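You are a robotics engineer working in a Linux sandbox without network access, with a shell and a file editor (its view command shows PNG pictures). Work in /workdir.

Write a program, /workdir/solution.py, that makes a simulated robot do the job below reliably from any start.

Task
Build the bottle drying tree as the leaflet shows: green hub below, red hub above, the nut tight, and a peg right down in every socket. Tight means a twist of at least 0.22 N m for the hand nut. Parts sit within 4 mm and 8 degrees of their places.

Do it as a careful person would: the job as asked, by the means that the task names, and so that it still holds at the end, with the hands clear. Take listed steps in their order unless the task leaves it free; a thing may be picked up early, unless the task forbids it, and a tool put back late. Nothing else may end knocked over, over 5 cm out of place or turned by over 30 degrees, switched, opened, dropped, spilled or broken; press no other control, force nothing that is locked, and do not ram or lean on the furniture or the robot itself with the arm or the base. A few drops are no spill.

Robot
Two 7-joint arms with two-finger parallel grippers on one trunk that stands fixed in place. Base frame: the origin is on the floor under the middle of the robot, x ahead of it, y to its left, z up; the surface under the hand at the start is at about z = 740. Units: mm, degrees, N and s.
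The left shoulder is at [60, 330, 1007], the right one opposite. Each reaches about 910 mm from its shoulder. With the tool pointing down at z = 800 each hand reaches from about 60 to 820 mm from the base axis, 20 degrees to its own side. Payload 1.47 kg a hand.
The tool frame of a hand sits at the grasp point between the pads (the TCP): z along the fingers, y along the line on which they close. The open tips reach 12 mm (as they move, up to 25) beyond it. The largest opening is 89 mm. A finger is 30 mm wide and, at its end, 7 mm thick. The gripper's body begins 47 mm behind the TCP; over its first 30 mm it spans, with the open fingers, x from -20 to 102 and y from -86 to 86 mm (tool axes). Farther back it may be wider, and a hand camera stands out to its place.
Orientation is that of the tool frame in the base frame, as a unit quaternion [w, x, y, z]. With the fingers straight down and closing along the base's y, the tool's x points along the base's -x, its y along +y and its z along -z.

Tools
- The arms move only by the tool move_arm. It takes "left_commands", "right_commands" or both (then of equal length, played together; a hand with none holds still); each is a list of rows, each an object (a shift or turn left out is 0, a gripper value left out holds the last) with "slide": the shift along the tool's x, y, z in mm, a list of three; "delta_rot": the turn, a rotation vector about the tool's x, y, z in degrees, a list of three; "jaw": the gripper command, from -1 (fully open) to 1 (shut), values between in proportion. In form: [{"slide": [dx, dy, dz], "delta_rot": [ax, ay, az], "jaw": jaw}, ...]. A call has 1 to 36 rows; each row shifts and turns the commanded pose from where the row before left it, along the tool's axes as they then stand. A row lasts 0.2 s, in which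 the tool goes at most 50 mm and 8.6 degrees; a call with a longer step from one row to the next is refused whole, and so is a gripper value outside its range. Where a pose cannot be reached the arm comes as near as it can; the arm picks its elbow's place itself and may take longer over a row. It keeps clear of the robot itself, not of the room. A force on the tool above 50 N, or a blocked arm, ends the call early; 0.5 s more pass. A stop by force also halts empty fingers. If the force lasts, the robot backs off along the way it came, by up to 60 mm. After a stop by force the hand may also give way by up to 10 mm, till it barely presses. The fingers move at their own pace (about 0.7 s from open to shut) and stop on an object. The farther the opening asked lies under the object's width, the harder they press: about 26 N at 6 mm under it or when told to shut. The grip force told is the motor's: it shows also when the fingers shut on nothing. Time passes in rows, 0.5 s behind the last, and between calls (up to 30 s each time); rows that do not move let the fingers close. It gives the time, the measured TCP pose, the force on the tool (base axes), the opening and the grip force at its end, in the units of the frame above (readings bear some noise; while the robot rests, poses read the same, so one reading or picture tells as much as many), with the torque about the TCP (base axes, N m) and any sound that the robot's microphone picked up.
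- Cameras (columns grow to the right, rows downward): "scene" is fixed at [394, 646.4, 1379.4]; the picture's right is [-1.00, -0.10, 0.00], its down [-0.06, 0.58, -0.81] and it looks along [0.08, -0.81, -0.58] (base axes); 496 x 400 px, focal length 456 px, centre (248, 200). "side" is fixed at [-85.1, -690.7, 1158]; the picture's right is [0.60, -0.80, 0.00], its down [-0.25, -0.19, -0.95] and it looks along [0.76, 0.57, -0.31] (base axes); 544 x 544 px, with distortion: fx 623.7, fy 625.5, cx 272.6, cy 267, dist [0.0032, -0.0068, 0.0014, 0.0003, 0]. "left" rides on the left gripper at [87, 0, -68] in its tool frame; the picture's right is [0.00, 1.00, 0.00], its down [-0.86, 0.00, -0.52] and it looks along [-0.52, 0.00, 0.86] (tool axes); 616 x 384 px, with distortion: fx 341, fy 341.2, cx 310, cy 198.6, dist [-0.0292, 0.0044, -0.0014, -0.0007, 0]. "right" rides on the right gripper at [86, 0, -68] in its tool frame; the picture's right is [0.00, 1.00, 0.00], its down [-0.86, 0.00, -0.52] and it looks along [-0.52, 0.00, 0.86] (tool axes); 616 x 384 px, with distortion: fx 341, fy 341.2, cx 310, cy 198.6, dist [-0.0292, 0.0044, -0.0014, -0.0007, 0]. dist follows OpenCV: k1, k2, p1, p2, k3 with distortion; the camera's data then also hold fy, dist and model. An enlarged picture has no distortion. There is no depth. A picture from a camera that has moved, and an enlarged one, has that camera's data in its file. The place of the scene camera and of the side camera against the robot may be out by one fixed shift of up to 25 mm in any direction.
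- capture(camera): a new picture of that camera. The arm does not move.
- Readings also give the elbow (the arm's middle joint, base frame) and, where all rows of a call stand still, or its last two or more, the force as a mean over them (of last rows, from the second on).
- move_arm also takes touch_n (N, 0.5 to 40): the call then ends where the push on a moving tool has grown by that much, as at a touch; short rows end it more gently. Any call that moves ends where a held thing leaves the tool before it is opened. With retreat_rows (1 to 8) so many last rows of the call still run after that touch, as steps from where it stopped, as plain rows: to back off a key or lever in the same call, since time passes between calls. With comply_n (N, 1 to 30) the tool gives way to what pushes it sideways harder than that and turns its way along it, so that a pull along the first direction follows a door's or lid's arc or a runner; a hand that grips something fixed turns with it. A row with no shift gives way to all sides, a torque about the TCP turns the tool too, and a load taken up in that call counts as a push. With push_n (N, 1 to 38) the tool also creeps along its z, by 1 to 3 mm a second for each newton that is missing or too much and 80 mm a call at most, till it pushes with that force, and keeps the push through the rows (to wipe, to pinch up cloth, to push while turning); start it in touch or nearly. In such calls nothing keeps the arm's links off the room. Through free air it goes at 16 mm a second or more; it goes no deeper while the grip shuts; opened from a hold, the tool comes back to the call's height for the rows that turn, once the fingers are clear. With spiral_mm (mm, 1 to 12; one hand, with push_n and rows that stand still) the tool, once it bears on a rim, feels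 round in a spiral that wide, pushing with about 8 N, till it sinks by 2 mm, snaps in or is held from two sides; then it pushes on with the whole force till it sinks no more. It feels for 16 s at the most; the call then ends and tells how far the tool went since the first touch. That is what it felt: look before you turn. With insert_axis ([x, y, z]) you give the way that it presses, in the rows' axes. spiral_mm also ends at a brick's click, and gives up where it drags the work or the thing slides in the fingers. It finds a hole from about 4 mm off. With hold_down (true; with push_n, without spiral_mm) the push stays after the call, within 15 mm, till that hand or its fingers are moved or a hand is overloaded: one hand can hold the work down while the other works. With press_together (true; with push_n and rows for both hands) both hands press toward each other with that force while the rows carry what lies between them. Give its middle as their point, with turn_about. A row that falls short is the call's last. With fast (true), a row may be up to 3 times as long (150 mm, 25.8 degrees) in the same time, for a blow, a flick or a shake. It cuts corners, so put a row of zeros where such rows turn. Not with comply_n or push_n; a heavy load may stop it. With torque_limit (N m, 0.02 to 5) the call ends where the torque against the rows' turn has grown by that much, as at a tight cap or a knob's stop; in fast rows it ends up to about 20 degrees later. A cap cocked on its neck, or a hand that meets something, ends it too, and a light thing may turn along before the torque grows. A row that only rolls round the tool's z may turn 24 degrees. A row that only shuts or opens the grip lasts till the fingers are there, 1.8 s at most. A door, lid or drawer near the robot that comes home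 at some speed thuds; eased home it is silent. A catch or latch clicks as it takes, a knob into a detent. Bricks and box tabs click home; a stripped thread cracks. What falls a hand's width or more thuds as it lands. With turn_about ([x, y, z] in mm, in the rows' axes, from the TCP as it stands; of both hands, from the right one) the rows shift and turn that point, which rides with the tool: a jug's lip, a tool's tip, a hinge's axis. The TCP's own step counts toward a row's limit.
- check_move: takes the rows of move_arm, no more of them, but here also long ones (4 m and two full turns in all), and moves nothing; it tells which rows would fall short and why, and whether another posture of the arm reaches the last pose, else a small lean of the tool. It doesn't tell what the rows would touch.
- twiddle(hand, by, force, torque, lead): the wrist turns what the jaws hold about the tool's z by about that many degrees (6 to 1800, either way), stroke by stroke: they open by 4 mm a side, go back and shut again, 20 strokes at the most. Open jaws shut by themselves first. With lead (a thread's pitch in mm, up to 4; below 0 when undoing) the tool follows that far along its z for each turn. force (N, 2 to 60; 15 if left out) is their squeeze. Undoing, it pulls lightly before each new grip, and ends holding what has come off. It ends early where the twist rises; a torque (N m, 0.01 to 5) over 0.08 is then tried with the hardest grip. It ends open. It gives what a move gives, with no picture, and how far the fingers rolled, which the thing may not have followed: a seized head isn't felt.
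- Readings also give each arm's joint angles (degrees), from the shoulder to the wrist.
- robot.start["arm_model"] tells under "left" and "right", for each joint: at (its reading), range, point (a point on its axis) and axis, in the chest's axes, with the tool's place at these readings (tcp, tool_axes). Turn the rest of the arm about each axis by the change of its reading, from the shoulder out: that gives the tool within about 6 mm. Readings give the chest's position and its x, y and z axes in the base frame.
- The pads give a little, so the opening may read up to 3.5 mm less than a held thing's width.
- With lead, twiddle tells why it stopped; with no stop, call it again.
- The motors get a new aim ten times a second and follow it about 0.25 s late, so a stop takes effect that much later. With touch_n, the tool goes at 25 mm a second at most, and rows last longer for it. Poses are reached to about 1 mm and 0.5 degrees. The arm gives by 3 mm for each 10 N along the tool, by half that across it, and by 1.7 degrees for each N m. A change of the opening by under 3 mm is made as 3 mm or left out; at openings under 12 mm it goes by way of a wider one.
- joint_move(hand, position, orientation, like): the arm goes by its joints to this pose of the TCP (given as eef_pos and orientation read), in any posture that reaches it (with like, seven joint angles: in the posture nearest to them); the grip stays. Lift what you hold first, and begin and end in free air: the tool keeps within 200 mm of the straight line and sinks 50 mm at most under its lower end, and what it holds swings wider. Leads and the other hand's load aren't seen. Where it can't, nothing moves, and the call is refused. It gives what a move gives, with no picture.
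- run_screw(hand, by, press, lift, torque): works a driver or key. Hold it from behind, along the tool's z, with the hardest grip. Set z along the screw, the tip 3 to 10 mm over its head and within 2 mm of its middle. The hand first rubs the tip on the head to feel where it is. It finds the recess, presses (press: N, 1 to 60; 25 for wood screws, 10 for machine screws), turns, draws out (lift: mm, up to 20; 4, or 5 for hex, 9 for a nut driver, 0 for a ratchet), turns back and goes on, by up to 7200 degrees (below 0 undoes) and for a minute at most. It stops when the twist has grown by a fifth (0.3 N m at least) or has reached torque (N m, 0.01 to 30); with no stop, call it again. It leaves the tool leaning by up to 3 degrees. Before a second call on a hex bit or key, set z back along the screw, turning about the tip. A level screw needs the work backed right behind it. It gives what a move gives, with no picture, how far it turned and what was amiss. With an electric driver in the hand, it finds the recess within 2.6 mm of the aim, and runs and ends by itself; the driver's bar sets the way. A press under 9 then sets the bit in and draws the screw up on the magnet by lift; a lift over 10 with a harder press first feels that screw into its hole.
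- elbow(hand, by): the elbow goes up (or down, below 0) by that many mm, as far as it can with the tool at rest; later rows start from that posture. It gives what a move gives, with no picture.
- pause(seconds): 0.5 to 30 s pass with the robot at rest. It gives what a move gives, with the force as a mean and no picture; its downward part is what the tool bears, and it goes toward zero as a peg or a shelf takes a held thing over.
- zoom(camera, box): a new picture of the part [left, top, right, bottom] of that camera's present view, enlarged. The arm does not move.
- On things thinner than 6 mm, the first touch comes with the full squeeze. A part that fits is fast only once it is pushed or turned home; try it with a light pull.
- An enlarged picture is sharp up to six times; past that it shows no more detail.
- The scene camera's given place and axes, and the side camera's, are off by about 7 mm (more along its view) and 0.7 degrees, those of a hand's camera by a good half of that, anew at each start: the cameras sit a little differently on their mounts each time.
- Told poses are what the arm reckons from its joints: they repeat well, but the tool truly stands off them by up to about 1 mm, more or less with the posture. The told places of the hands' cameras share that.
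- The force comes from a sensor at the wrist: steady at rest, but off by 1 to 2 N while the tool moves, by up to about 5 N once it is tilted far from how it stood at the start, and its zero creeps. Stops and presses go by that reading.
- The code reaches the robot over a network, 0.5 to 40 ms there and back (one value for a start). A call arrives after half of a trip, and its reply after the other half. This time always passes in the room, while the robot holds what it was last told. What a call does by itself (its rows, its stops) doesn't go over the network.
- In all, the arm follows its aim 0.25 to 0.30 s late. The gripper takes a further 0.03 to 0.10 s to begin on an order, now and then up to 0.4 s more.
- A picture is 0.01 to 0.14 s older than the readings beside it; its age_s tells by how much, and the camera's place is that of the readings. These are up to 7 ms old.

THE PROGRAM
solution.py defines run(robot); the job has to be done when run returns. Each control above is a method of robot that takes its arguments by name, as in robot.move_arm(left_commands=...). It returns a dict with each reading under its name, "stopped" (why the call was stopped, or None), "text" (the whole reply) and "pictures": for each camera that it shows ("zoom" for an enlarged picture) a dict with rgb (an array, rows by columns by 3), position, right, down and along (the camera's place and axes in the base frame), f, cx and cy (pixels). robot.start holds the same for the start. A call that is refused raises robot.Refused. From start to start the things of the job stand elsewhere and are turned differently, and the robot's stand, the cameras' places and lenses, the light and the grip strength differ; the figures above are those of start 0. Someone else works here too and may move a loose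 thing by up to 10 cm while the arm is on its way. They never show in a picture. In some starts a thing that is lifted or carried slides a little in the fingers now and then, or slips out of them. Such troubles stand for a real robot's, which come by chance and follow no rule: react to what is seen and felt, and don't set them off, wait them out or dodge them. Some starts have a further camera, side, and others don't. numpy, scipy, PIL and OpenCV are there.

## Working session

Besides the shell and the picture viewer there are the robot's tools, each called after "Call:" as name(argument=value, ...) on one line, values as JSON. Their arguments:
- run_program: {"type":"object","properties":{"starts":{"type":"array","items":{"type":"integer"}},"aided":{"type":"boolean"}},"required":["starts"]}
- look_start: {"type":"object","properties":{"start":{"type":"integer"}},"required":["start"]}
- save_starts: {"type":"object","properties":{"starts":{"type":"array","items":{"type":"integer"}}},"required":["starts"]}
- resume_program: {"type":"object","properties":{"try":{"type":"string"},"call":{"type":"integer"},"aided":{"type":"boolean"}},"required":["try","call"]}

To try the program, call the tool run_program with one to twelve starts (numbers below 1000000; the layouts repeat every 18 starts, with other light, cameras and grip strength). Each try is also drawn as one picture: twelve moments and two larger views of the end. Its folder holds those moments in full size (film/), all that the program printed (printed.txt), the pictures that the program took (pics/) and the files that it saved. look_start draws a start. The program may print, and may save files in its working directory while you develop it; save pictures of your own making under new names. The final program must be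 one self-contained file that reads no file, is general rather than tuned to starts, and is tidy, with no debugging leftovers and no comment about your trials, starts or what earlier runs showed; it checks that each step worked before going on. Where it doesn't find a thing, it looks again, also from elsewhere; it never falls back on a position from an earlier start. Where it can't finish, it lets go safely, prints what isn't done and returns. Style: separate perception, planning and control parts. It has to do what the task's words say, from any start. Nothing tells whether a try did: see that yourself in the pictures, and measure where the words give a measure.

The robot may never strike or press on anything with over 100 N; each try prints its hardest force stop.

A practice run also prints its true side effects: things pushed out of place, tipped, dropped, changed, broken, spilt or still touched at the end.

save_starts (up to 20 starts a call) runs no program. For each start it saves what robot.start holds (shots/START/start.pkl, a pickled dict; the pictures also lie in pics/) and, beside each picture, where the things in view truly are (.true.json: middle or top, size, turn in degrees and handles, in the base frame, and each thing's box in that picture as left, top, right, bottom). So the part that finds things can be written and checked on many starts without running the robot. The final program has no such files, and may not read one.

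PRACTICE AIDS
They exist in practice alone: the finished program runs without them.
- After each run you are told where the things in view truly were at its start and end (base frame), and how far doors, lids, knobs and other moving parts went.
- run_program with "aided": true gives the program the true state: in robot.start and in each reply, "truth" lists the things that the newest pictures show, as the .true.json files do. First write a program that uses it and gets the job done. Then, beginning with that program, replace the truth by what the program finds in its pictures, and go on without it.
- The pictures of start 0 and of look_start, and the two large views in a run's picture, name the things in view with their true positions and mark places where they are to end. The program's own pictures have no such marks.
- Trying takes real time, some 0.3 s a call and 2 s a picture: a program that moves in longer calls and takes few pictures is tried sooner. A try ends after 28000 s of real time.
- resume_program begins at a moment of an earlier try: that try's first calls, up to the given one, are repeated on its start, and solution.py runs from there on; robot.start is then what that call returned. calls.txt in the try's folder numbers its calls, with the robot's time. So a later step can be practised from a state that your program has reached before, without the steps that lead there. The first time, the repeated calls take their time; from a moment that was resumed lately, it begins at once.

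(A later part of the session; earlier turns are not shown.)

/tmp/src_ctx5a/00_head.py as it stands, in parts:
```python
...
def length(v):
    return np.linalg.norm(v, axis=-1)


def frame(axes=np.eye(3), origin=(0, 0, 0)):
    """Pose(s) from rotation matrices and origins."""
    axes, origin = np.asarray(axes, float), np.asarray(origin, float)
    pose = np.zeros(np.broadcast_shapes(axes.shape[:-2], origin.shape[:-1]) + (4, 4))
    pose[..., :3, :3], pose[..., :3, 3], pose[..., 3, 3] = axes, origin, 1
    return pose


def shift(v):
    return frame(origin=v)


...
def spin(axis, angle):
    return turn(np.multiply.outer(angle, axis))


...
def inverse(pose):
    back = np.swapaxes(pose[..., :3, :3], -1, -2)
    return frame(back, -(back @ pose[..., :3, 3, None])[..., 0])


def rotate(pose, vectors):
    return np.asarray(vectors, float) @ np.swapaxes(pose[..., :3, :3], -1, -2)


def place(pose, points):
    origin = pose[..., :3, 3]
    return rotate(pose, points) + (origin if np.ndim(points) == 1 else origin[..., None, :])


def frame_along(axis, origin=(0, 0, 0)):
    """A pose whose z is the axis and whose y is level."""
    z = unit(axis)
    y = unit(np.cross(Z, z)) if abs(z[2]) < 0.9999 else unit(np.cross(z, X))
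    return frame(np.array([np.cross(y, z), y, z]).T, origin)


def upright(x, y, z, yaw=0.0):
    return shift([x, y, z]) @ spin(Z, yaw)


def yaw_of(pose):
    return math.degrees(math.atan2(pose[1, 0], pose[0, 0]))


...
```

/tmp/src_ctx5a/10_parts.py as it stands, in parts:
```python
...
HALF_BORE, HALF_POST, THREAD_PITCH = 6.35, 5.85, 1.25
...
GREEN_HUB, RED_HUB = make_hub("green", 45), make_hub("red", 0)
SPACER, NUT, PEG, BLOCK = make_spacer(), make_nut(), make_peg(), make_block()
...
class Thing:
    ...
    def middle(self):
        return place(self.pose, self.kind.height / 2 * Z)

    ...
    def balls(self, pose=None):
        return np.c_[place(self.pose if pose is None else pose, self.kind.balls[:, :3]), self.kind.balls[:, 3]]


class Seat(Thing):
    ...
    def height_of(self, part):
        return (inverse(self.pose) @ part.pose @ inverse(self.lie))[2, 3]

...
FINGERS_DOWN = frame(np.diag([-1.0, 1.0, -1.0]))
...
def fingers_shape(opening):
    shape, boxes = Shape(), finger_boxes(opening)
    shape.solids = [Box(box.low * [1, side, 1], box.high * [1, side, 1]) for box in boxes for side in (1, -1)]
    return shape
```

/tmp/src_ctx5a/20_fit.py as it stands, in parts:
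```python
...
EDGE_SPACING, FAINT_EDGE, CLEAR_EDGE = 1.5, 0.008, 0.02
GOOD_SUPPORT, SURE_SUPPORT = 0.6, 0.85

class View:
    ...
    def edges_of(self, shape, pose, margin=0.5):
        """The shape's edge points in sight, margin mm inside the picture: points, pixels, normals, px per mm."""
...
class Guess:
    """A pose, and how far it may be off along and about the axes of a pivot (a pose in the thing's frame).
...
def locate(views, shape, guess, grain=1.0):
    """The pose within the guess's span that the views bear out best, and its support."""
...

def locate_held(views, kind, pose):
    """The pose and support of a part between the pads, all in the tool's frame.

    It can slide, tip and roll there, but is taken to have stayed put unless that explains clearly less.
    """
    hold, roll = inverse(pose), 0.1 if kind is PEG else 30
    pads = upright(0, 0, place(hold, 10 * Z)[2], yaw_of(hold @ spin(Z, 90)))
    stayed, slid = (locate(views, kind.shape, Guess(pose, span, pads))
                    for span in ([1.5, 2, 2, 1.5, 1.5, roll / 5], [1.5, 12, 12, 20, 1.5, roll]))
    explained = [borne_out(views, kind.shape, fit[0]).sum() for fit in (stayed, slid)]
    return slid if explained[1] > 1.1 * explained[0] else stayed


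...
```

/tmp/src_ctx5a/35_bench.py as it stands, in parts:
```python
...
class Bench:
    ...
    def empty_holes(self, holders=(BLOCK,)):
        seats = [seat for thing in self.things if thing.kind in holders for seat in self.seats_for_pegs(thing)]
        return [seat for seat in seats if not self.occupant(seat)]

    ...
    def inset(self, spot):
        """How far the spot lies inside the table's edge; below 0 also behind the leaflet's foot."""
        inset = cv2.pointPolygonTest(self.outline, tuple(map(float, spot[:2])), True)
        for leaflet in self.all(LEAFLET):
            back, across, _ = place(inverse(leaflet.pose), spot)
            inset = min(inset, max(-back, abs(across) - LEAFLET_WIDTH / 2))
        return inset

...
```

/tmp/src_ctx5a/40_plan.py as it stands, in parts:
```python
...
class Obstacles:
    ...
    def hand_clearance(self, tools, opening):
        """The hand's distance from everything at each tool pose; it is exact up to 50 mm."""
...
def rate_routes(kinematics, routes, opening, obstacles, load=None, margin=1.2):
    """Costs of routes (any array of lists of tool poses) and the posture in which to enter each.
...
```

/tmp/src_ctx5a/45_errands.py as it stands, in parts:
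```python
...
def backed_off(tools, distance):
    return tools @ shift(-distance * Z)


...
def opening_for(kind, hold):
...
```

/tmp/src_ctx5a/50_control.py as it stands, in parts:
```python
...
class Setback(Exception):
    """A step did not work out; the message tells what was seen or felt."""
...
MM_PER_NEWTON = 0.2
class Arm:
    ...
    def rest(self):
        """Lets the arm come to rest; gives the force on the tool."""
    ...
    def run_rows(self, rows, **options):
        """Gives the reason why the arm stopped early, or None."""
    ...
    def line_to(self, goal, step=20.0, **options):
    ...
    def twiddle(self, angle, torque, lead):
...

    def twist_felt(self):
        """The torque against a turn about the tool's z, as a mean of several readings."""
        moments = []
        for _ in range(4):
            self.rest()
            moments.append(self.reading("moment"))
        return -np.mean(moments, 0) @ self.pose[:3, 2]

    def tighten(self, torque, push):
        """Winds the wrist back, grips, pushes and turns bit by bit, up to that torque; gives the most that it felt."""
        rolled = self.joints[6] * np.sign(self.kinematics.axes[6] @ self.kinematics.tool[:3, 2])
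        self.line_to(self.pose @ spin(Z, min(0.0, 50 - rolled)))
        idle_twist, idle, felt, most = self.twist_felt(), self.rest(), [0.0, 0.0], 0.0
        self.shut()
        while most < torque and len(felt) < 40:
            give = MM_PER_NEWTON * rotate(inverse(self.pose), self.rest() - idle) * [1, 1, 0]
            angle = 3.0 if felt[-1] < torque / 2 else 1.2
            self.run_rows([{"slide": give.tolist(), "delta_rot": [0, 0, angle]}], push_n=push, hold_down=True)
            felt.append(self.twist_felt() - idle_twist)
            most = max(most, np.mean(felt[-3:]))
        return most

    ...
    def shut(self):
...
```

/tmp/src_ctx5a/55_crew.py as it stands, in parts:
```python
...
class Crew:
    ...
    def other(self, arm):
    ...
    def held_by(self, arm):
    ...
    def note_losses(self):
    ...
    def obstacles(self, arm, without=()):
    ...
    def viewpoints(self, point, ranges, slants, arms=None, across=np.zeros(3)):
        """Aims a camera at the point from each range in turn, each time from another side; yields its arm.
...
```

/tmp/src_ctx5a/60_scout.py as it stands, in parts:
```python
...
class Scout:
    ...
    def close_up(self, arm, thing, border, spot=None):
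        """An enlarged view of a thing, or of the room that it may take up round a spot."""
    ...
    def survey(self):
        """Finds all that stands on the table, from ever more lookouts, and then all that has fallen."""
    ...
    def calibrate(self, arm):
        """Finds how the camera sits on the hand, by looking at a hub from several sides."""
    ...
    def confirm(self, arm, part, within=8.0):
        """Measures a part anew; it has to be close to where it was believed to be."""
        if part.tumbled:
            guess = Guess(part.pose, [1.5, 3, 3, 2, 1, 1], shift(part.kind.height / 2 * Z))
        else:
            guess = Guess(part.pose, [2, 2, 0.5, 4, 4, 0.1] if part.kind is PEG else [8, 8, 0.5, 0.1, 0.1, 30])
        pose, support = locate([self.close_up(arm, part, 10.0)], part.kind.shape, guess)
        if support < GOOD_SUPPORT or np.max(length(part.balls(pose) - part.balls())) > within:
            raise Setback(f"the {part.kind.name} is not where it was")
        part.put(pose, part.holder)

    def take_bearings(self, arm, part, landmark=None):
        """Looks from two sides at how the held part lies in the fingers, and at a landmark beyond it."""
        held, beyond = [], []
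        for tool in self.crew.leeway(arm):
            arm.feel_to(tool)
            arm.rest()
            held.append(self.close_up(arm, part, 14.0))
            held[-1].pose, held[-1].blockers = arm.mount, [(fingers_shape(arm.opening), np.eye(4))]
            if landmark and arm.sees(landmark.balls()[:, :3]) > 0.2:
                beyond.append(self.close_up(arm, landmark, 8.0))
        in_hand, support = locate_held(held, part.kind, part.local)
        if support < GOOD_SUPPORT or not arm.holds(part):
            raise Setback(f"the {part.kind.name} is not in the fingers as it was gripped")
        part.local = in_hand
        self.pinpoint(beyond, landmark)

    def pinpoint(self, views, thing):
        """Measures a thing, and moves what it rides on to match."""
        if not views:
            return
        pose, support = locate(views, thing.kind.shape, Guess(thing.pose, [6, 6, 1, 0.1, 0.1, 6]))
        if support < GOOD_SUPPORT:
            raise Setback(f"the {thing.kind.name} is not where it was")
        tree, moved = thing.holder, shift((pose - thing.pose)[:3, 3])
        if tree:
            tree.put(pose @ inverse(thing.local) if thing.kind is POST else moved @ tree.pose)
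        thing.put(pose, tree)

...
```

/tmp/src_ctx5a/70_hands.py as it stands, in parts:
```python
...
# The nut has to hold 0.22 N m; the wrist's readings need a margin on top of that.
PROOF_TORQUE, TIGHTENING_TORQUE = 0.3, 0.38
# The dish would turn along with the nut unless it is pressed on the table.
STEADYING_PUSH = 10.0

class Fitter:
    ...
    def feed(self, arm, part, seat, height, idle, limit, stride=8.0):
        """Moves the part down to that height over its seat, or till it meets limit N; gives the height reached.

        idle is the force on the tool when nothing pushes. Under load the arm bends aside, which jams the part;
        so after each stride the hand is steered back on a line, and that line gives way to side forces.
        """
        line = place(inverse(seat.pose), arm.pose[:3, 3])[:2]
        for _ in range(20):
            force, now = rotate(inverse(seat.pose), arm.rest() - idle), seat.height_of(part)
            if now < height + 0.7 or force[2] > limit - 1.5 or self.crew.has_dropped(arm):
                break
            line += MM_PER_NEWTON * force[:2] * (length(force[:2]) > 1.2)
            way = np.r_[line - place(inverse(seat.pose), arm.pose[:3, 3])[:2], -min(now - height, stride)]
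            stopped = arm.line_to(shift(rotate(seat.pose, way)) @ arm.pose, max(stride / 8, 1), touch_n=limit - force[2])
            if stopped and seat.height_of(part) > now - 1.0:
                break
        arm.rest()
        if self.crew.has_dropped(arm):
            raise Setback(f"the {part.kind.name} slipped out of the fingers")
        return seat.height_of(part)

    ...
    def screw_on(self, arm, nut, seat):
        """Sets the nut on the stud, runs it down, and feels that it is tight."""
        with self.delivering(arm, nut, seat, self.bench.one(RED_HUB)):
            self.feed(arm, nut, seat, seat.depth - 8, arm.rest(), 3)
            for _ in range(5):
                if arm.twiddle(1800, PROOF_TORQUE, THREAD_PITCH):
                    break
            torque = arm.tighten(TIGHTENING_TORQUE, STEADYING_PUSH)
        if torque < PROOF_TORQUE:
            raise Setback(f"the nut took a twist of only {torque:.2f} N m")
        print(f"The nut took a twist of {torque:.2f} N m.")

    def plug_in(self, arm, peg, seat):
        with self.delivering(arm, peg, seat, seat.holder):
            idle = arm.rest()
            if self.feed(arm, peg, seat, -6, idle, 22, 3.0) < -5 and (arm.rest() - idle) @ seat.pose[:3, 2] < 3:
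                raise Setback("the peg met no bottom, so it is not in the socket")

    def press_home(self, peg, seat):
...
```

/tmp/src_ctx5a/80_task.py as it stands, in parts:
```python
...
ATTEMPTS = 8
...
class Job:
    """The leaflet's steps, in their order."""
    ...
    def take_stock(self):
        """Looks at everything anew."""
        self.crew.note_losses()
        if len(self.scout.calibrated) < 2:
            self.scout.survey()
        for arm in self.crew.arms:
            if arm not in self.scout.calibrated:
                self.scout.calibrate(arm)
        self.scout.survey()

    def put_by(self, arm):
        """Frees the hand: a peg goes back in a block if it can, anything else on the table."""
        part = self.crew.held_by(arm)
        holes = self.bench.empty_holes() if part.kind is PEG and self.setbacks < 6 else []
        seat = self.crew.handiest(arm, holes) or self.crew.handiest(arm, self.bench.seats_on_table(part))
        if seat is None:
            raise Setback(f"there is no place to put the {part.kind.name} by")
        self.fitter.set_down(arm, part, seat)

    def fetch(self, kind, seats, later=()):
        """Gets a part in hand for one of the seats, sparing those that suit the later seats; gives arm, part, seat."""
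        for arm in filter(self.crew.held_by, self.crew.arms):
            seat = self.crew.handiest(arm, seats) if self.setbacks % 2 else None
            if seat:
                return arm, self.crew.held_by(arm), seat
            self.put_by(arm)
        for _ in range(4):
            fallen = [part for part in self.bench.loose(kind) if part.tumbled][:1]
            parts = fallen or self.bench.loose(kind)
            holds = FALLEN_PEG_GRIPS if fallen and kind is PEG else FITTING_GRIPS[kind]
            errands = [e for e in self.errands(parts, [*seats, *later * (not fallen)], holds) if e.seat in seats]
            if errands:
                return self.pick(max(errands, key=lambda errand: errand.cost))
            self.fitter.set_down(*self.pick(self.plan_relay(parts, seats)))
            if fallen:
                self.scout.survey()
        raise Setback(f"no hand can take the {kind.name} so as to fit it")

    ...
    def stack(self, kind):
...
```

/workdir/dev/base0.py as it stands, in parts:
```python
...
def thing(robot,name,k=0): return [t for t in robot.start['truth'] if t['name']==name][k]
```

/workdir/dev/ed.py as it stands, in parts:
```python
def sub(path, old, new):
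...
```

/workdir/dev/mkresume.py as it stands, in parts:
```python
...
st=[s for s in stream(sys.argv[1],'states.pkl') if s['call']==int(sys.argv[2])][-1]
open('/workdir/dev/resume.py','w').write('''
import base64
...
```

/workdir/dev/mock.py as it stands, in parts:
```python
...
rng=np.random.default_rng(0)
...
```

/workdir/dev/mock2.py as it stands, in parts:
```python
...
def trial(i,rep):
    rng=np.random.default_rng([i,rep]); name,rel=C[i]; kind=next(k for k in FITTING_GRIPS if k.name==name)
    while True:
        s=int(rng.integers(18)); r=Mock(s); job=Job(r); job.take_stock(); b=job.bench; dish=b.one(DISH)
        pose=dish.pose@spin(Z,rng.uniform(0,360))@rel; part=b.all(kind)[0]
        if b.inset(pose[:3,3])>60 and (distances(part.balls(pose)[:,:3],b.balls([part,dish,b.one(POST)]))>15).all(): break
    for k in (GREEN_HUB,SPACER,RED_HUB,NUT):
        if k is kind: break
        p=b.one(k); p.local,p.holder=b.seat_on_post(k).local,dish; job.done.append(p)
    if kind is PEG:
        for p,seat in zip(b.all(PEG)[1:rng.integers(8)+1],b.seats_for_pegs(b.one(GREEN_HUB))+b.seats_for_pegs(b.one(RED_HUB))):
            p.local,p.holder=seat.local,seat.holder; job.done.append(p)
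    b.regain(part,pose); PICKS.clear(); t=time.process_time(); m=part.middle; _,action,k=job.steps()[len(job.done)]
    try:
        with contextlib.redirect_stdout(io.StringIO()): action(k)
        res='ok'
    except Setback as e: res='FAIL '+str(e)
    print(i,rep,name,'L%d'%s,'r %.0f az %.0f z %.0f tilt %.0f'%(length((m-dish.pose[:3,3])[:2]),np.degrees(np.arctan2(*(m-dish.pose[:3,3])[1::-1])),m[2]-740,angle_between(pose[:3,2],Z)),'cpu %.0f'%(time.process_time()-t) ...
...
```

View /tmp/m1.png

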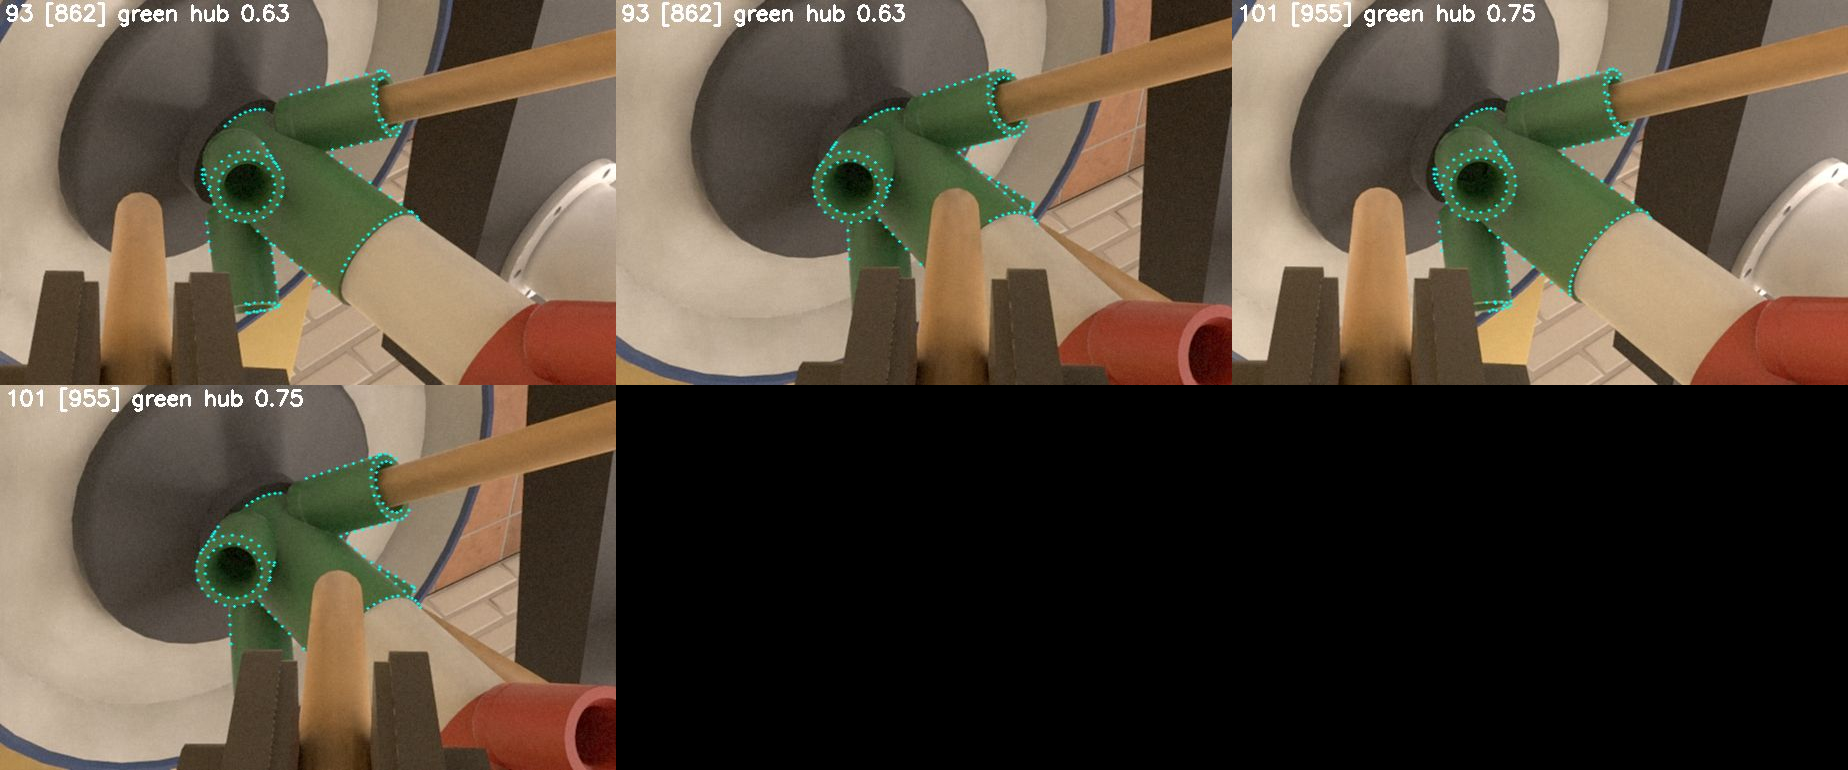

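View /tmp/m.png

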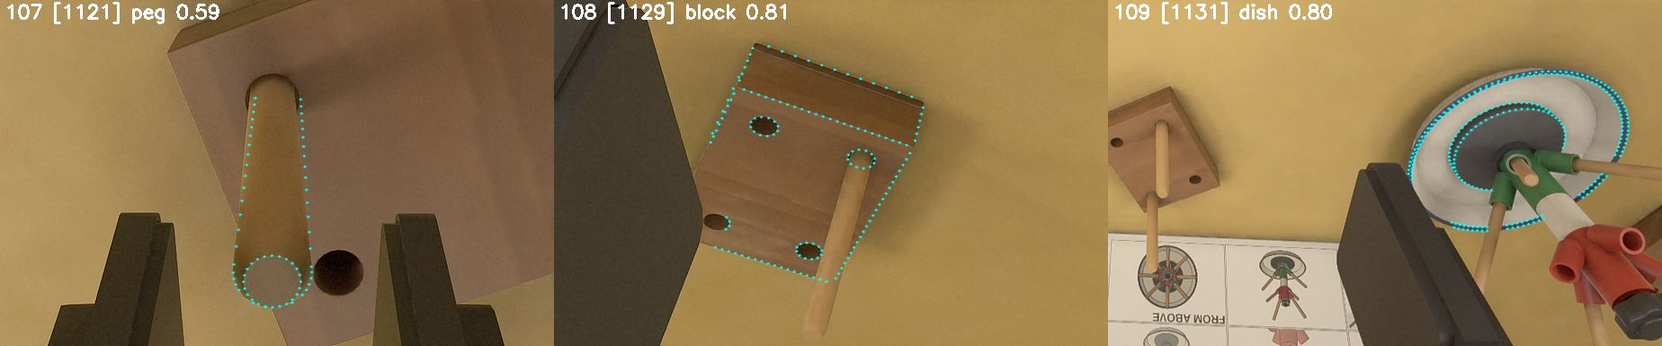

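```bash
cd /workdir; cat > /tmp/p1.py <<'E'
import sys; sys.path.insert(0,'/workdir/dev')
from ed import sub
sub('src/20_fit.py','GOOD_SUPPORT, SURE_SUPPORT = 0.6, 0.85','FAIR_SUPPORT, GOOD_SUPPORT, SURE_SUPPORT = 0.48, 0.6, 0.85')
sub('src/20_fit.py','''def locate_held(views, kind, pose):
    """The pose and support of a part between the pads, all in the tool's frame.

    It can slide, tip and roll there, but is taken to have stayed put unless that explains clearly less.
    """
    hold, roll = inverse(pose), 0.1 if kind is PEG else 30
    pads = upright(0, 0, place(hold, 10 * Z)[2], yaw_of(hold @ spin(Z, 90)))
    stayed, slid = (locate(views, kind.shape, Guess(pose, span, pads))
                    for span in ([1.5, 2, 2, 1.5, 1.5, roll / 5], [1.5, 12, 12, 20, 1.5, roll]))
''','''def guess_held(kind, pose, slide, tip):
    """A part at that pose in the tool's frame, which may have slid, tipped and rolled between the pads."""
    hold, roll = inverse(pose), 0.1 if kind is PEG else min(3 * slide, 30)
    pads = upright(0, 0, place(hold, 10 * Z)[2], yaw_of(hold @ spin(Z, 90)))
    return Guess(pose, [1.5, slide, slide, tip, 1.5, roll], pads)


def locate_held(views, kind, pose):
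    """The pose and support of a part between the pads, all in the tool's frame.

    It is taken to have stayed put unless that explains clearly less.
    """
    stayed, slid = (locate(views, kind.shape, guess_held(kind, pose, *play)) for play in ((2, 1.5), (12, 20)))
''')
sub('src/60_scout.py','''        if support < GOOD_SUPPORT or np.max(length(part.balls(pose) - part.balls())) > within:''','''        if support < FAIR_SUPPORT or np.max(length(part.balls(pose) - part.balls())) > within:''')
sub('src/60_scout.py','''    def take_bearings(self, arm, part, landmark=None):''','''    def close_up_held(self, viewer, part, border):
        """An enlarged view of a held part, given in the frame of the tool that holds it."""
        view, arm = self.close_up(viewer, part, border), part.holder
        view.pose, view.blockers = inverse(arm.pose) @ view.pose, [(fingers_shape(arm.opening), np.eye(4))]
        return view

    def inspect_held(self, arm):
        """Looks at the held part from the side, with the other hand's camera, which can tell a slide from a tip."""
        part = self.crew.held_by(arm)
        stops = self.crew.viewpoints(part.middle, 3 * [270], [70, 85], [self.crew.other(arm)], arm.pose[:3, 0])
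        for viewer in stops:
            view, guess = self.close_up_held(viewer, part, 30.0), guess_held(part.kind, part.local, 30, 40)
            in_hand, support = locate([view], part.kind.shape, guess)
            if support > GOOD_SUPPORT:
                part.local = in_hand
                return

    def take_bearings(self, arm, part, landmark=None):''')
sub('src/60_scout.py','''            held.append(self.close_up(arm, part, 14.0))
            held[-1].pose, held[-1].blockers = arm.mount, [(fingers_shape(arm.opening), np.eye(4))]
''','''            held.append(self.close_up_held(arm, part, 14.0))
''')
sub('src/60_scout.py','''        """Measures a thing, and moves what it rides on to match."""
        if not views:
            return
        pose, support = locate(views, thing.kind.shape, Guess(thing.pose, [6, 6, 1, 0.1, 0.1, 6]))
        if support < GOOD_SUPPORT:''','''        """Measures a thing if enough of it is in sight, and moves what it rides on to match."""
        if sum(len(view.edges_of(thing.kind.shape, thing.pose)[0]) for view in views) < 50:
            return
        pose, support = locate(views, thing.kind.shape, Guess(thing.pose, [6, 6, 1, 0.1, 0.1, 6]))
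        if support < FAIR_SUPPORT:''')
sub('src/80_task.py','''                self.scout.calibrate(arm)
        self.scout.survey()
''','''                self.scout.calibrate(arm)
        self.scout.survey()
        for arm in filter(self.crew.held_by, self.crew.arms):
            self.scout.inspect_held(arm)
''')
sub('src/70_hands.py','''            if self.feed(arm, peg, seat, -6, idle, 22, 3.0) < -5 and (arm.rest() - idle) @ seat.pose[:3, 2] < 3:
                raise Setback("the peg met no bottom, so it is not in the socket")
''','''            if self.feed(arm, peg, seat, -8, idle, 4, 3.0) < -7:
                raise Setback("the peg met nothing, so it is not in the socket")
            self.feed(arm, peg, seat, 1, idle, 22, 3.0)
            self.feed(arm, peg, seat, -4, idle, 15, 2.0)
''')
sub('src/70_hands.py','''    def plug_in(self, arm, peg, seat):
''','''    def plug_in(self, arm, peg, seat):
        """Pushes the peg through the socket's tight part, then to its bottom with no more than the grip can bear."""
''')
sub('src/70_hands.py','''PROOF_TORQUE, TIGHTENING_TORQUE = 0.3, 0.38''','''PROOF_TORQUE, TIGHTENING_TORQUE = 0.26, 0.31''')
sub('src/70_hands.py','''STEADYING_PUSH = 10.0''','''STEADYING_PUSH = 8.0''')
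sub('src/70_hands.py','''arm.twiddle(1800, PROOF_TORQUE, THREAD_PITCH)''','''arm.twiddle(1800, TIGHTENING_TORQUE, THREAD_PITCH)''')
sub('src/70_hands.py','''            stopped = arm.line_to(shift(rotate(seat.pose, way)) @ arm.pose, max(stride / 8, 1), touch_n=limit - force[2])
            if stopped and seat.height_of(part) > now - 1.0:''','''            goal = shift(rotate(seat.pose, way)) @ arm.pose
            if arm.line_to(goal, max(stride / 8, 1), touch_n=limit - force[2]) and seat.height_of(part) > now - 1.0:''')
sub('src/50_control.py','''    def twist_felt(self):
        """The torque against a turn about the tool's z, as a mean of several readings."""
        moments = []
        for _ in range(4):''','''    def twist_felt(self, count):
        """The torque against a turn about the tool's z, as a mean of so many readings."""
        moments = []
        for _ in range(count):''')
sub('src/50_control.py','''        """Winds the wrist back, grips, pushes and turns bit by bit, up to that torque; gives the most that it felt."""''','''        """Winds the wrist back, grips, pushes and turns bit by bit, up to that torque; gives the most felt."""''')
sub('src/50_control.py','''        idle_twist, idle, felt, most = self.twist_felt(), self.rest(), [0.0, 0.0], 0.0
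        self.shut()
        while most < torque and len(felt) < 40:
            give = MM_PER_NEWTON * rotate(inverse(self.pose), self.rest() - idle) * [1, 1, 0]
            angle = 3.0 if felt[-1] < torque / 2 else 1.2
            self.run_rows([{"slide": give.tolist(), "delta_rot": [0, 0, angle]}], push_n=push, hold_down=True)
            felt.append(self.twist_felt() - idle_twist)''','''        idle_twist, idle, felt, most = self.twist_felt(12), self.rest(), [0.0, 0.0], 0.0
        self.shut()
        while most < torque and len(felt) < 28:
            give = MM_PER_NEWTON / 2 * rotate(inverse(self.pose), self.rest() - idle) * [1, 1, 0]
            self.run_rows([{"slide": give.tolist(), "delta_rot": [0, 0, 2.2]}], push_n=push, hold_down=True)
            felt.append(self.twist_felt(4) - idle_twist)''')
E
python3 /tmp/p1.py; dev/build.sh; for r in runs/020*; do grep " peg " $r/feed.txt | tr -d '[]' | awk '$6>3&&$6<19&&$10>2{s+=$10;n++; if($10>m)m=$10}END{printf "%s friction %.1f max %.1f\n","'$r'",s/n,m}'; done
```

```text
2070 solution.py
runs/020_start21 friction 8.1 max 13.1
runs/020_start36 friction 7.9 max 11.9
runs/020_start37 friction 7.3 max 12.3
runs/020_start38 friction 9.7 max 12.7
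runs/020_start41 friction 8.8 max 13.0
runs/020_start43 friction 8.6 max 18.9
runs/020_start45 friction 6.9 max 10.8
runs/020_start52 friction 7.8 max 10.7
```

```bash
cd /workdir; cat > /tmp/p2.py <<'E'
import sys; sys.path.insert(0,'/workdir/dev')
from ed import sub
sub('src/70_hands.py','idle, 15, 2.0)','idle, 16, 2.0)')
sub('src/80_task.py','''    def put_by(self, arm):
        """Frees the hand: a peg goes back in a block if it can, anything else on the table."""
        part = self.crew.held_by(arm)
        holes = self.bench.empty_holes() if part.kind is PEG and self.setbacks < 6 else []''','''    def put_by(self, arm, anywhere):
        """Frees the hand: a peg goes back in a block unless anywhere will do, anything else on the table."""
        part = self.crew.held_by(arm)
        holes = self.bench.empty_holes() if part.kind is PEG and not anywhere else []''')
sub('src/80_task.py','''            self.put_by(arm)
        for _ in range(4):''','''            self.put_by(arm, self.setbacks > ATTEMPTS / 2)
        for _ in range(4):''')
sub('src/80_task.py','''        self.crew.note_losses()
        for arm in filter(self.crew.held_by, self.crew.arms):
            try:
                self.put_by(arm)
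            except Setback as setback:''','''        for anywhere in (False, True, True):
            try:
                self.crew.note_losses()
                for arm in filter(self.crew.held_by, self.crew.arms):
                    self.put_by(arm, anywhere)
            except Setback as setback:''')
E
python3 /tmp/p2.py; dev/build.sh dbg.py once.py; cd dev; export OMP_NUM_THREADS=1; (timeout 570 python3 mock2.py 0 > /tmp/m2_0.txt 2>&1 &  timeout 570 python3 mock2.py 1 > /tmp/m2_1.txt 2>&1; wait); cat /tmp/m2_0.txt /tmp/m2_1.txt | sort -n
```

```text
2175 solution.py
0 0 green hub L15 r 73 az 104 z 44 tilt 79 cpu 2 l45:2.0 r-42:1.4 ok
0 1 green hub L9 r 73 az -128 z 44 tilt 79 cpu 2 l45:1.9 r-42:1.4 ok
1 0 green hub L8 r 73 az -104 z 43 tilt 76 cpu 1 l-48:1.7 ok
1 1 green hub L9 r 73 az -60 z 43 tilt 76 cpu 2 r45:2.5 r-42:1.4 ok
2 0 green hub L15 r 73 az 139 z 43 tilt 76 cpu 1 r-48:2.4 ok
2 1 green hub L5 r 73 az 129 z 43 tilt 76 cpu 1 r-48:1.9 ok
3 0 nut L14 r 72 az -59 z 21 tilt 179 cpu 8 FAIL no hand can get at the nut
3 1 nut L17 r 72 az 99 z 21 tilt 179 cpu 8 FAIL no hand can get at the nut
4 0 nut L13 r 73 az -20 z 22 tilt 176 cpu 5 FAIL no hand can get at the nut
4 1 nut L7 r 73 az 133 z 22 tilt 176 cpu 11 FAIL no hand can get at the nut
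5 0 nut L12 r 72 az 148 z 21 tilt 2 cpu 2 r-30:2.1 r0:1.2 ok
5 1 nut L2 r 72 az 46 z 21 tilt 2 cpu 5 FAIL no hand can get at the nut
6 0 nut L8 r 72 az 153 z 21 tilt 1 cpu 11 FAIL no hand can get at the nut
6 1 nut L1 r 72 az -18 z 21 tilt 1 cpu 2 r-30:1.7 r0:1.2 ok
7 0 peg L17 r 305 az -131 z 6 tilt 90 cpu 7 FAIL no hand can get at the peg
7 1 peg L15 r 305 az 170 z 6 tilt 90 cpu 1 r90:3.7 ok
8 0 peg L12 r 148 az 24 z 21 tilt 74 cpu 6 l90:3.9 l30:1.0 ok
8 1 peg L15 r 148 az -112 z 21 tilt 74 cpu 1 r90:3.9 ok
9 0 peg L7 r 99 az 9 z 34 tilt 98 cpu 1 l55:1.2 ok
9 1 peg L4 r 99 az -47 z 34 tilt 98 cpu 1 r-45:1.5 ok
10 0 peg L2 r 265 az 89 z 6 tilt 90 cpu 5 l90:3.6 r-15:0.9 ok
10 1 peg L14 r 265 az -156 z 6 tilt 90 cpu 1 l90:4.6 ok
11 0 peg L2 r 98 az -116 z 34 tilt 89 cpu 3 r-45:1.5 ok
11 1 peg L5 r 98 az 147 z 34 tilt 89 cpu 2 r-45:1.3 ok
12 0 peg L11 r 141 az 175 z 19 tilt 76 cpu 1 r90:3.7 ok
12 1 peg L16 r 141 az -36 z 19 tilt 76 cpu 1 r90:3.1 ok
13 0 peg L16 r 219 az 178 z 6 tilt 90 cpu 5 l90:3.6 r15:1.0 ok
13 1 peg L5 r 219 az 44 z 6 tilt 90 cpu 7 FAIL no hand can get at the peg
14 0 peg L2 r 136 az -166 z 23 tilt 108 cpu 1 l-90:2.8 ok
14 1 peg L0 r 136 az 61 z 23 tilt 108 cpu 5 l90:3.0 l30:1.0 ok
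15 0 peg L0 r 178 az 31 z 6 tilt 90 cpu 0 l90:4.3 ok
15 1 peg L13 r 178 az -148 z 6 tilt 90 cpu 1 r90:4.5 ok
16 0 peg L9 r 63 az -109 z 36 tilt 93 cpu 6 FAIL no hand can get at the peg
16 1 peg L7 r 63 az -60 z 36 tilt 93 cpu 5 FAIL no hand can get at the peg
17 0 peg L13 r 171 az -110 z 6 tilt 90 cpu 1 r90:3.5 ok
17 1 peg L2 r 171 az -98 z 6 tilt 90 cpu 1 r90:3.6 ok
18 0 peg L16 r 139 az -127 z 23 tilt 72 cpu 5 l90:3.5 r-15:0.9 ok
18 1 peg L16 r 139 az -96 z 23 tilt 72 cpu 1 r-90:2.8 ok
19 0 peg L14 r 272 az 3 z 6 tilt 90 cpu 3 FAIL no hand can get at the peg
19 1 peg L12 r 272 az 152 z 6 tilt 90 cpu 1 r90:4.9 ok
20 0 peg L16 r 212 az -159 z 6 tilt 90 cpu 6 l90:3.8 r15:1.0 ok
20 1 peg L2 r 212 az -61 z 6 tilt 90 cpu 7 r90:5.4 r-15:0.9 ok
21 0 peg L5 r 169 az 55 z 6 tilt 90 cpu 1 l90:3.7 ok
21 1 peg L7 r 169 az -87 z 6 tilt 90 cpu 2 l90:6.1 ok
22 0 peg L13 r 310 az -126 z 6 tilt 90 cpu 1 r90:4.5 ok
22 1 peg L4 r 310 az -27 z 6 tilt 90 cpu 2 FAIL no hand can get at the peg
23 0 peg L0 r 129 az -178 z 25 tilt 71 cpu 1 l90:2.8 ok
23 1 peg L12 r 129 az -24 z 25 tilt 71 cpu 7 FAIL no hand can get at the peg
24 0 peg L6 r 224 az -136 z 6 tilt 90 cpu 2 l90:4.4 ok
24 1 peg L2 r 224 az -165 z 6 tilt 90 cpu 1 r90:3.5 ok
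25 0 red hub L9 r 73 az 146 z 44 tilt 16 cpu 1 l0:1.2 ok
25 1 red hub L7 r 73 az 131 z 44 tilt 16 cpu 1 r0:1.2 ok
26 0 red hub L15 r 74 az -171 z 43 tilt 76 cpu 1 l-45:2.1 ok
26 1 red hub L13 r 74 az -36 z 43 tilt 76 cpu 3 r60:2.3 r-30:1.0 ok
27 0 red hub L0 r 170 az 63 z 31 tilt 124 cpu 6 FAIL no hand can get at the red hub
27 1 red hub L1 r 170 az -123 z 31 tilt 124 cpu 5 FAIL no hand can get at the red hub
28 0 spacer L11 r 77 az -46 z 24 tilt 90 cpu 5 FAIL no hand can get at the spacer
28 1 spacer L13 r 77 az -11 z 24 tilt 90 cpu 4 FAIL no hand can get at the spacer
29 0 spacer L16 r 99 az 123 z 48 tilt 180 cpu 1 l-44:1.4 ok
29 1 spacer L16 r 99 az -4 z 48 tilt 180 cpu 0 r-44:1.5 ok
30 0 spacer L1 r 71 az 76 z 33 tilt 23 cpu 2 r0:1.8 l-44:1.4 ok
30 1 spacer L14 r 71 az 84 z 33 tilt 23 cpu 2 l-30:1.2 l-44:1.4 ok
31 0 spacer L9 r 207 az 31 z 15 tilt 90 cpu 2 l-30:3.1 r-44:1.5 ok
31 1 spacer L3 r 207 az 34 z 15 tilt 90 cpu 2 l60:3.7 l-44:1.5 ok
32 0 spacer L15 r 150 az 77 z 20 tilt 0 cpu 1 r-44:1.9 ok
32 1 spacer L12 r 150 az -99 z 20 tilt 0 cpu 1 l-44:2.2 ok
33 0 spacer L15 r 70 az -174 z 26 tilt 90 cpu 6 FAIL no hand can get at the spacer
33 1 spacer L3 r 70 az -168 z 26 tilt 90 cpu 5 FAIL no hand can get at the spacer
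```

```bash
cd /workdir/dev; cat > /tmp/q4.py <<'E'
import sys; sys.path.insert(0,'/workdir/dev')
import mock2
from mock2 import *
RANGE={GREEN_HUB:(48,58),RED_HUB:(48,58),SPACER:(4,36),NUT:(7,18),PEG:(8,112)}
def probe(self,parts,seats):
    part=parts[0]; kind=part.kind; rng=np.random.default_rng(0); n=40000
    level=inverse(part.pose)@frame_along(part.pose[:3,2],part.pose[:3,3])
    az=rng.uniform(-180,180,n) if abs(part.pose[2,2])>0.9 else rng.normal(0,12,n)*rng.integers(2,size=n)+180*rng.integers(2,size=n)
    h=rng.uniform(*RANGE[kind],n); tl=rng.uniform(-180,180,n); px=rng.uniform(-12.5,12.5,n); pz=22.3-12*rng.uniform(0,1,n)**2
    holds=level@shift(np.outer(h,Z))@spin(Z,az)@FINGERS_DOWN@spin(Y,tl)@shift(-np.c_[px,0*px,pz])
    P=np.c_[az,h,tl,px,pz]
    tools=part.pose@holds; k=tools[:,2,2]<0; holds,tools,P=holds[k],tools[k],P[k]
    print('  middle',part.middle.round(),'axis',part.pose[:3,2],'inset %.0f'%self.bench.inset(part.middle))
    for arm in self.crew.arms:
        ob=self.crew.obstacles(arm); op=opening_for(kind,holds[0])
        c=np.concatenate([ob.hand_clearance(t,op) for t in np.array_split(tools,40)]); k=np.flatnonzero(c>1.2)[:600]
        t=tools[k]; routes=np.stack([backed_off(t,80),backed_off(t,30),shift(60*Z)@t,t],1)
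        cost=rate_routes(arm.kinematics,routes,op,ob)[0] if len(k) else np.zeros(0); ok=np.isfinite(cost)
        print('  ',arm.side,'clear',(c>1.2).sum(),'best %.1f'%c.max(),'reach',ok.sum(),*([P[k][ok].min(0).round(),P[k][ok].max(0).round()] if ok.any() else []))
    raise Setback('probe')
Job.plan_relay=probe
for a in sys.argv[1:]: trial(*map(int,a.split('/')))
E
export OMP_NUM_THREADS=1; (python3 /tmp/q4.py 3/0 3/1 4/0 4/1 5/1 6/0 7/0 13/1 16/0 16/1 > /tmp/a.txt & python3 /tmp/q4.py 19/0 22/1 23/1 27/0 27/1 28/0 28/1 33/0 33/1 > /tmp/b.txt; wait); cat /tmp/a.txt /tmp/b.txt | tr -s ' '
```

```text
3 0 nut L14 r 72 az -59 z 21 tilt 179 cpu 6 FAIL probe
3 1 nut L17 r 72 az 99 z 21 tilt 179 cpu 5 FAIL probe
4 0 nut L13 r 73 az -20 z 22 tilt 176 cpu 5 FAIL probe
4 1 nut L7 r 73 az 133 z 22 tilt 176 cpu 6 FAIL probe
5 1 nut L2 r 72 az 46 z 21 tilt 2 cpu 6 FAIL probe
6 0 nut L8 r 72 az 153 z 21 tilt 1 cpu 6 FAIL probe
7 0 peg L17 r 305 az -131 z 6 tilt 90 cpu 3 FAIL probe
13 1 peg L5 r 219 az 44 z 6 tilt 90 cpu 3 FAIL probe
16 0 peg L9 r 63 az -109 z 36 tilt 93 cpu 7 FAIL probe
16 1 peg L7 r 63 az -60 z 36 tilt 93 cpu 7 FAIL probe
19 0 peg L14 r 272 az 3 z 6 tilt 90 cpu 3 FAIL probe
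22 1 peg L4 r 310 az -27 z 6 tilt 90 cpu 3 FAIL probe
23 1 peg L12 r 129 az -24 z 25 tilt 71 cpu 7 FAIL probe
27 0 red hub L0 r 170 az 63 z 31 tilt 124 cpu 5 FAIL probe
27 1 red hub L1 r 170 az -123 z 31 tilt 124 cpu 5 FAIL probe
28 0 spacer L11 r 77 az -46 z 24 tilt 90 cpu 5 FAIL probe
28 1 spacer L13 r 77 az -11 z 24 tilt 90 cpu 4 FAIL probe
33 0 spacer L15 r 70 az -174 z 26 tilt 90 cpu 4 FAIL probe
33 1 spacer L3 r 70 az -168 z 26 tilt 90 cpu 4 FAIL probe
```

```bash
cd /workdir/dev; sed -i 's/with contextlib.redirect_stdout(io.StringIO()): action(k)/action(k)/' mock2.py; export OMP_NUM_THREADS=1; (python3 /tmp/q4.py 3/0 3/1 4/0 4/1 5/1 6/0 7/0 13/1 16/0 16/1 > /tmp/a.txt & python3 /tmp/q4.py 19/0 22/1 23/1 27/0 27/1 28/0 28/1 33/0 33/1 > /tmp/b.txt; wait); cat /tmp/a.txt /tmp/b.txt | tr -s ' ' | cut -c1-110
```

```text
 middle [561. 70. 761.] axis [ 0.02 -0. -1. ] inset 135
 left clear 34 best 5.8 reach 14 [-143. 7. 150. 8. 14.] [-114. 16. 160. 12. 22.]
 right clear 34 best 5.8 reach 34 [-143. 7. -135. -12. 11.] [ 61. 16. 160. 12. 22.]
3 0 nut L14 r 72 az -59 z 21 tilt 179 cpu 6 FAIL probe
 middle [453. 20. 761.] axis [-0.02 0.01 -1. ] inset 260
 left clear 37 best 5.8 reach 37 [-143. 7. -135. -12. 11.] [ 61. 17. 160. 12. 22.]
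 right clear 37 best 5.8 reach 35 [-143. 7. -135. -12. 11.] [ 61. 17. 160. 12. 22.]
3 1 nut L17 r 72 az 99 z 21 tilt 179 cpu 5 FAIL probe
 middle [ 666. -173. 762.] axis [ 0.06 -0.02 -1. ] inset 163
 left clear 41 best 5.7 reach 0
 right clear 41 best 5.7 reach 5 [-179. 8. 152. 8. 12.] [179. 11. 159. 12. 22.]
4 0 nut L13 r 73 az -20 z 22 tilt 176 cpu 5 FAIL probe
 middle [331. 73. 762.] axis [-0.04 0.05 -1. ] inset 161
 left clear 55 best 5.7 reach 11 [-179. 7. 152. 8. 12.] [179. 15. 164. 12. 22.]
 right clear 55 best 5.7 reach 47 [-179. 7. -135. -12. 12.] [180. 16. 164. 12. 22.]
4 1 nut L7 r 73 az 133 z 22 tilt 176 cpu 5 FAIL probe
 middle [669. 105. 761.] axis [-0. -0.03 1. ] inset 162
 left clear 63 best 5.9 reach 18 [-46. 9. -36. 6. 12.] [-20. 18. -15. 12. 22.]
 right clear 63 best 5.9 reach 0
5 1 nut L2 r 72 az 46 z 21 tilt 2 cpu 6 FAIL probe
 middle [375. 224. 761.] axis [0.02 0.01 1. ] inset 205
 left clear 68 best 5.9 reach 0
 right clear 68 best 5.9 reach 18 [-72. 8. -41. 3. 12.] [-38. 18. -32. 12. 22.]
6 0 nut L8 r 72 az 153 z 21 tilt 1 cpu 5 FAIL probe
 middle [ 265. -283. 746.] axis [-1. -0.02 0. ] inset 95
 left clear 415 best 3.1 reach 40 [ 0. 21. -119. -12. 21.] [180. 111. 121. 12. 22.]
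 right clear 355 best 3.0 reach 15 [ 0. 9. -119. -12. 21.] [180. 99. 153. 12. 22.]
7 0 peg L17 r 305 az -131 z 6 tilt 90 cpu 3 FAIL probe
 middle [753. 69. 746.] axis [-0.58 0.81 0. ] inset 248
 left clear 403 best 3.1 reach 122 [ -2. 10. -93. -12. 21.] [181. 111. 93. 12. 22.]
 right clear 403 best 3.1 reach 0
13 1 peg L5 r 219 az 44 z 6 tilt 90 cpu 3 FAIL probe
 middle [618. 20. 776.] axis [-0.6 -0.8 -0.06] inset 155
 left clear 368 best 8.6 reach 70 [-14. 67. -75. -12. 16.] [184. 112. 77. 12. 22.]
 right clear 368 best 8.6 reach 88 [-28. 63. -82. -12. 11.] [184. 112. 77. 12. 22.]
16 0 peg L9 r 63 az -109 z 36 tilt 93 cpu 7 FAIL probe
 middle [412. -35. 776.] axis [ 0.2 -0.98 -0.06] inset 242
 left clear 514 best 8.6 reach 9 [ -2. 106. -75. -12. 21.] [180. 111. 77. 12. 22.]
 right clear 514 best 8.6 reach 62 [-28. 106. -75. -12. 19.] [184. 112. 77. 12. 22.]
16 1 peg L7 r 63 az -60 z 36 tilt 93 cpu 7 FAIL probe
 middle [794. 145. 746.] axis [-0.24 -0.97 0. ] inset 22
 left clear 11 best 2.1 reach 0
 right clear 11 best 2.1 reach 0
19 0 peg L14 r 272 az 3 z 6 tilt 90 cpu 3 FAIL probe
 middle [927. -63. 746.] axis [ 0.34 -0.94 0. ] inset 47
 left clear 108 best 3.0 reach 0
 right clear 108 best 3.0 reach 0
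22 1 peg L4 r 310 az -27 z 6 tilt 90 cpu 3 FAIL probe
 middle [ 633. -126. 765.] axis [-0.78 0.53 0.33] inset 115
 left clear 1092 best 8.6 reach 16 [ 9. 30. -68. -10. 13.] [ 25. 74. -51. 9. 22.]
 right clear 1092 best 8.6 reach 156 [ -3. 9. -89. -12. 10.] [196. 74. 87. 12. 22.]
23 1 peg L12 r 129 az -24 z 25 tilt 71 cpu 6 FAIL probe
 middle [643. 77. 771.] axis [-0.72 -0.41 -0.56] inset 170
 left clear 268 best 3.7 reach 251 [ -20. 48. -118. -12. 12.] [195. 58. 117. 12. 22.]
 right clear 268 best 3.7 reach 218 [ -20. 48. -118. -12. 12.] [195. 58. 117. 12. 22.]
27 0 red hub L0 r 170 az 63 z 31 tilt 124 cpu 5 FAIL probe
 middle [ 358. -163. 771.] axis [ 0.76 0.33 -0.56] inset 188
 left clear 273 best 4.0 reach 224 [ -20. 48. -118. -12. 12.] [195. 58. 117. 12. 22.]
 right clear 273 best 4.0 reach 168 [ -20. 48. -117. -12. 12.] [195. 58. 117. 12. 22.]
27 1 red hub L1 r 170 az -123 z 31 tilt 124 cpu 4 FAIL probe
 middle [625. -90. 764.] axis [-0.72 -0.7 0. ] inset 179
 left clear 0 best -3.2 reach 0
 right clear 0 best -3.2 reach 0
28 0 spacer L11 r 77 az -46 z 24 tilt 90 cpu 4 FAIL probe
 middle [ 674. -163. 764.] axis [-0.2 -0.98 0. ] inset 157
 left clear 0 best -3.1 reach 0
 right clear 0 best -3.1 reach 0
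28 1 spacer L13 r 77 az -11 z 24 tilt 90 cpu 4 FAIL probe
 middle [441. 50. 766.] axis [-0.41 0.91 0. ] inset 271
 left clear 0 best -2.4 reach 0
 right clear 0 best -2.4 reach 0
33 0 spacer L15 r 70 az -174 z 26 tilt 90 cpu 4 FAIL probe
 middle [532. 6. 766.] axis [-0.52 0.86 0. ] inset 234
 left clear 0 best -2.2 reach 0
 right clear 0 best -2.2 reach 0
33 1 spacer L3 r 70 az -168 z 26 tilt 90 cpu 4 FAIL probe
```

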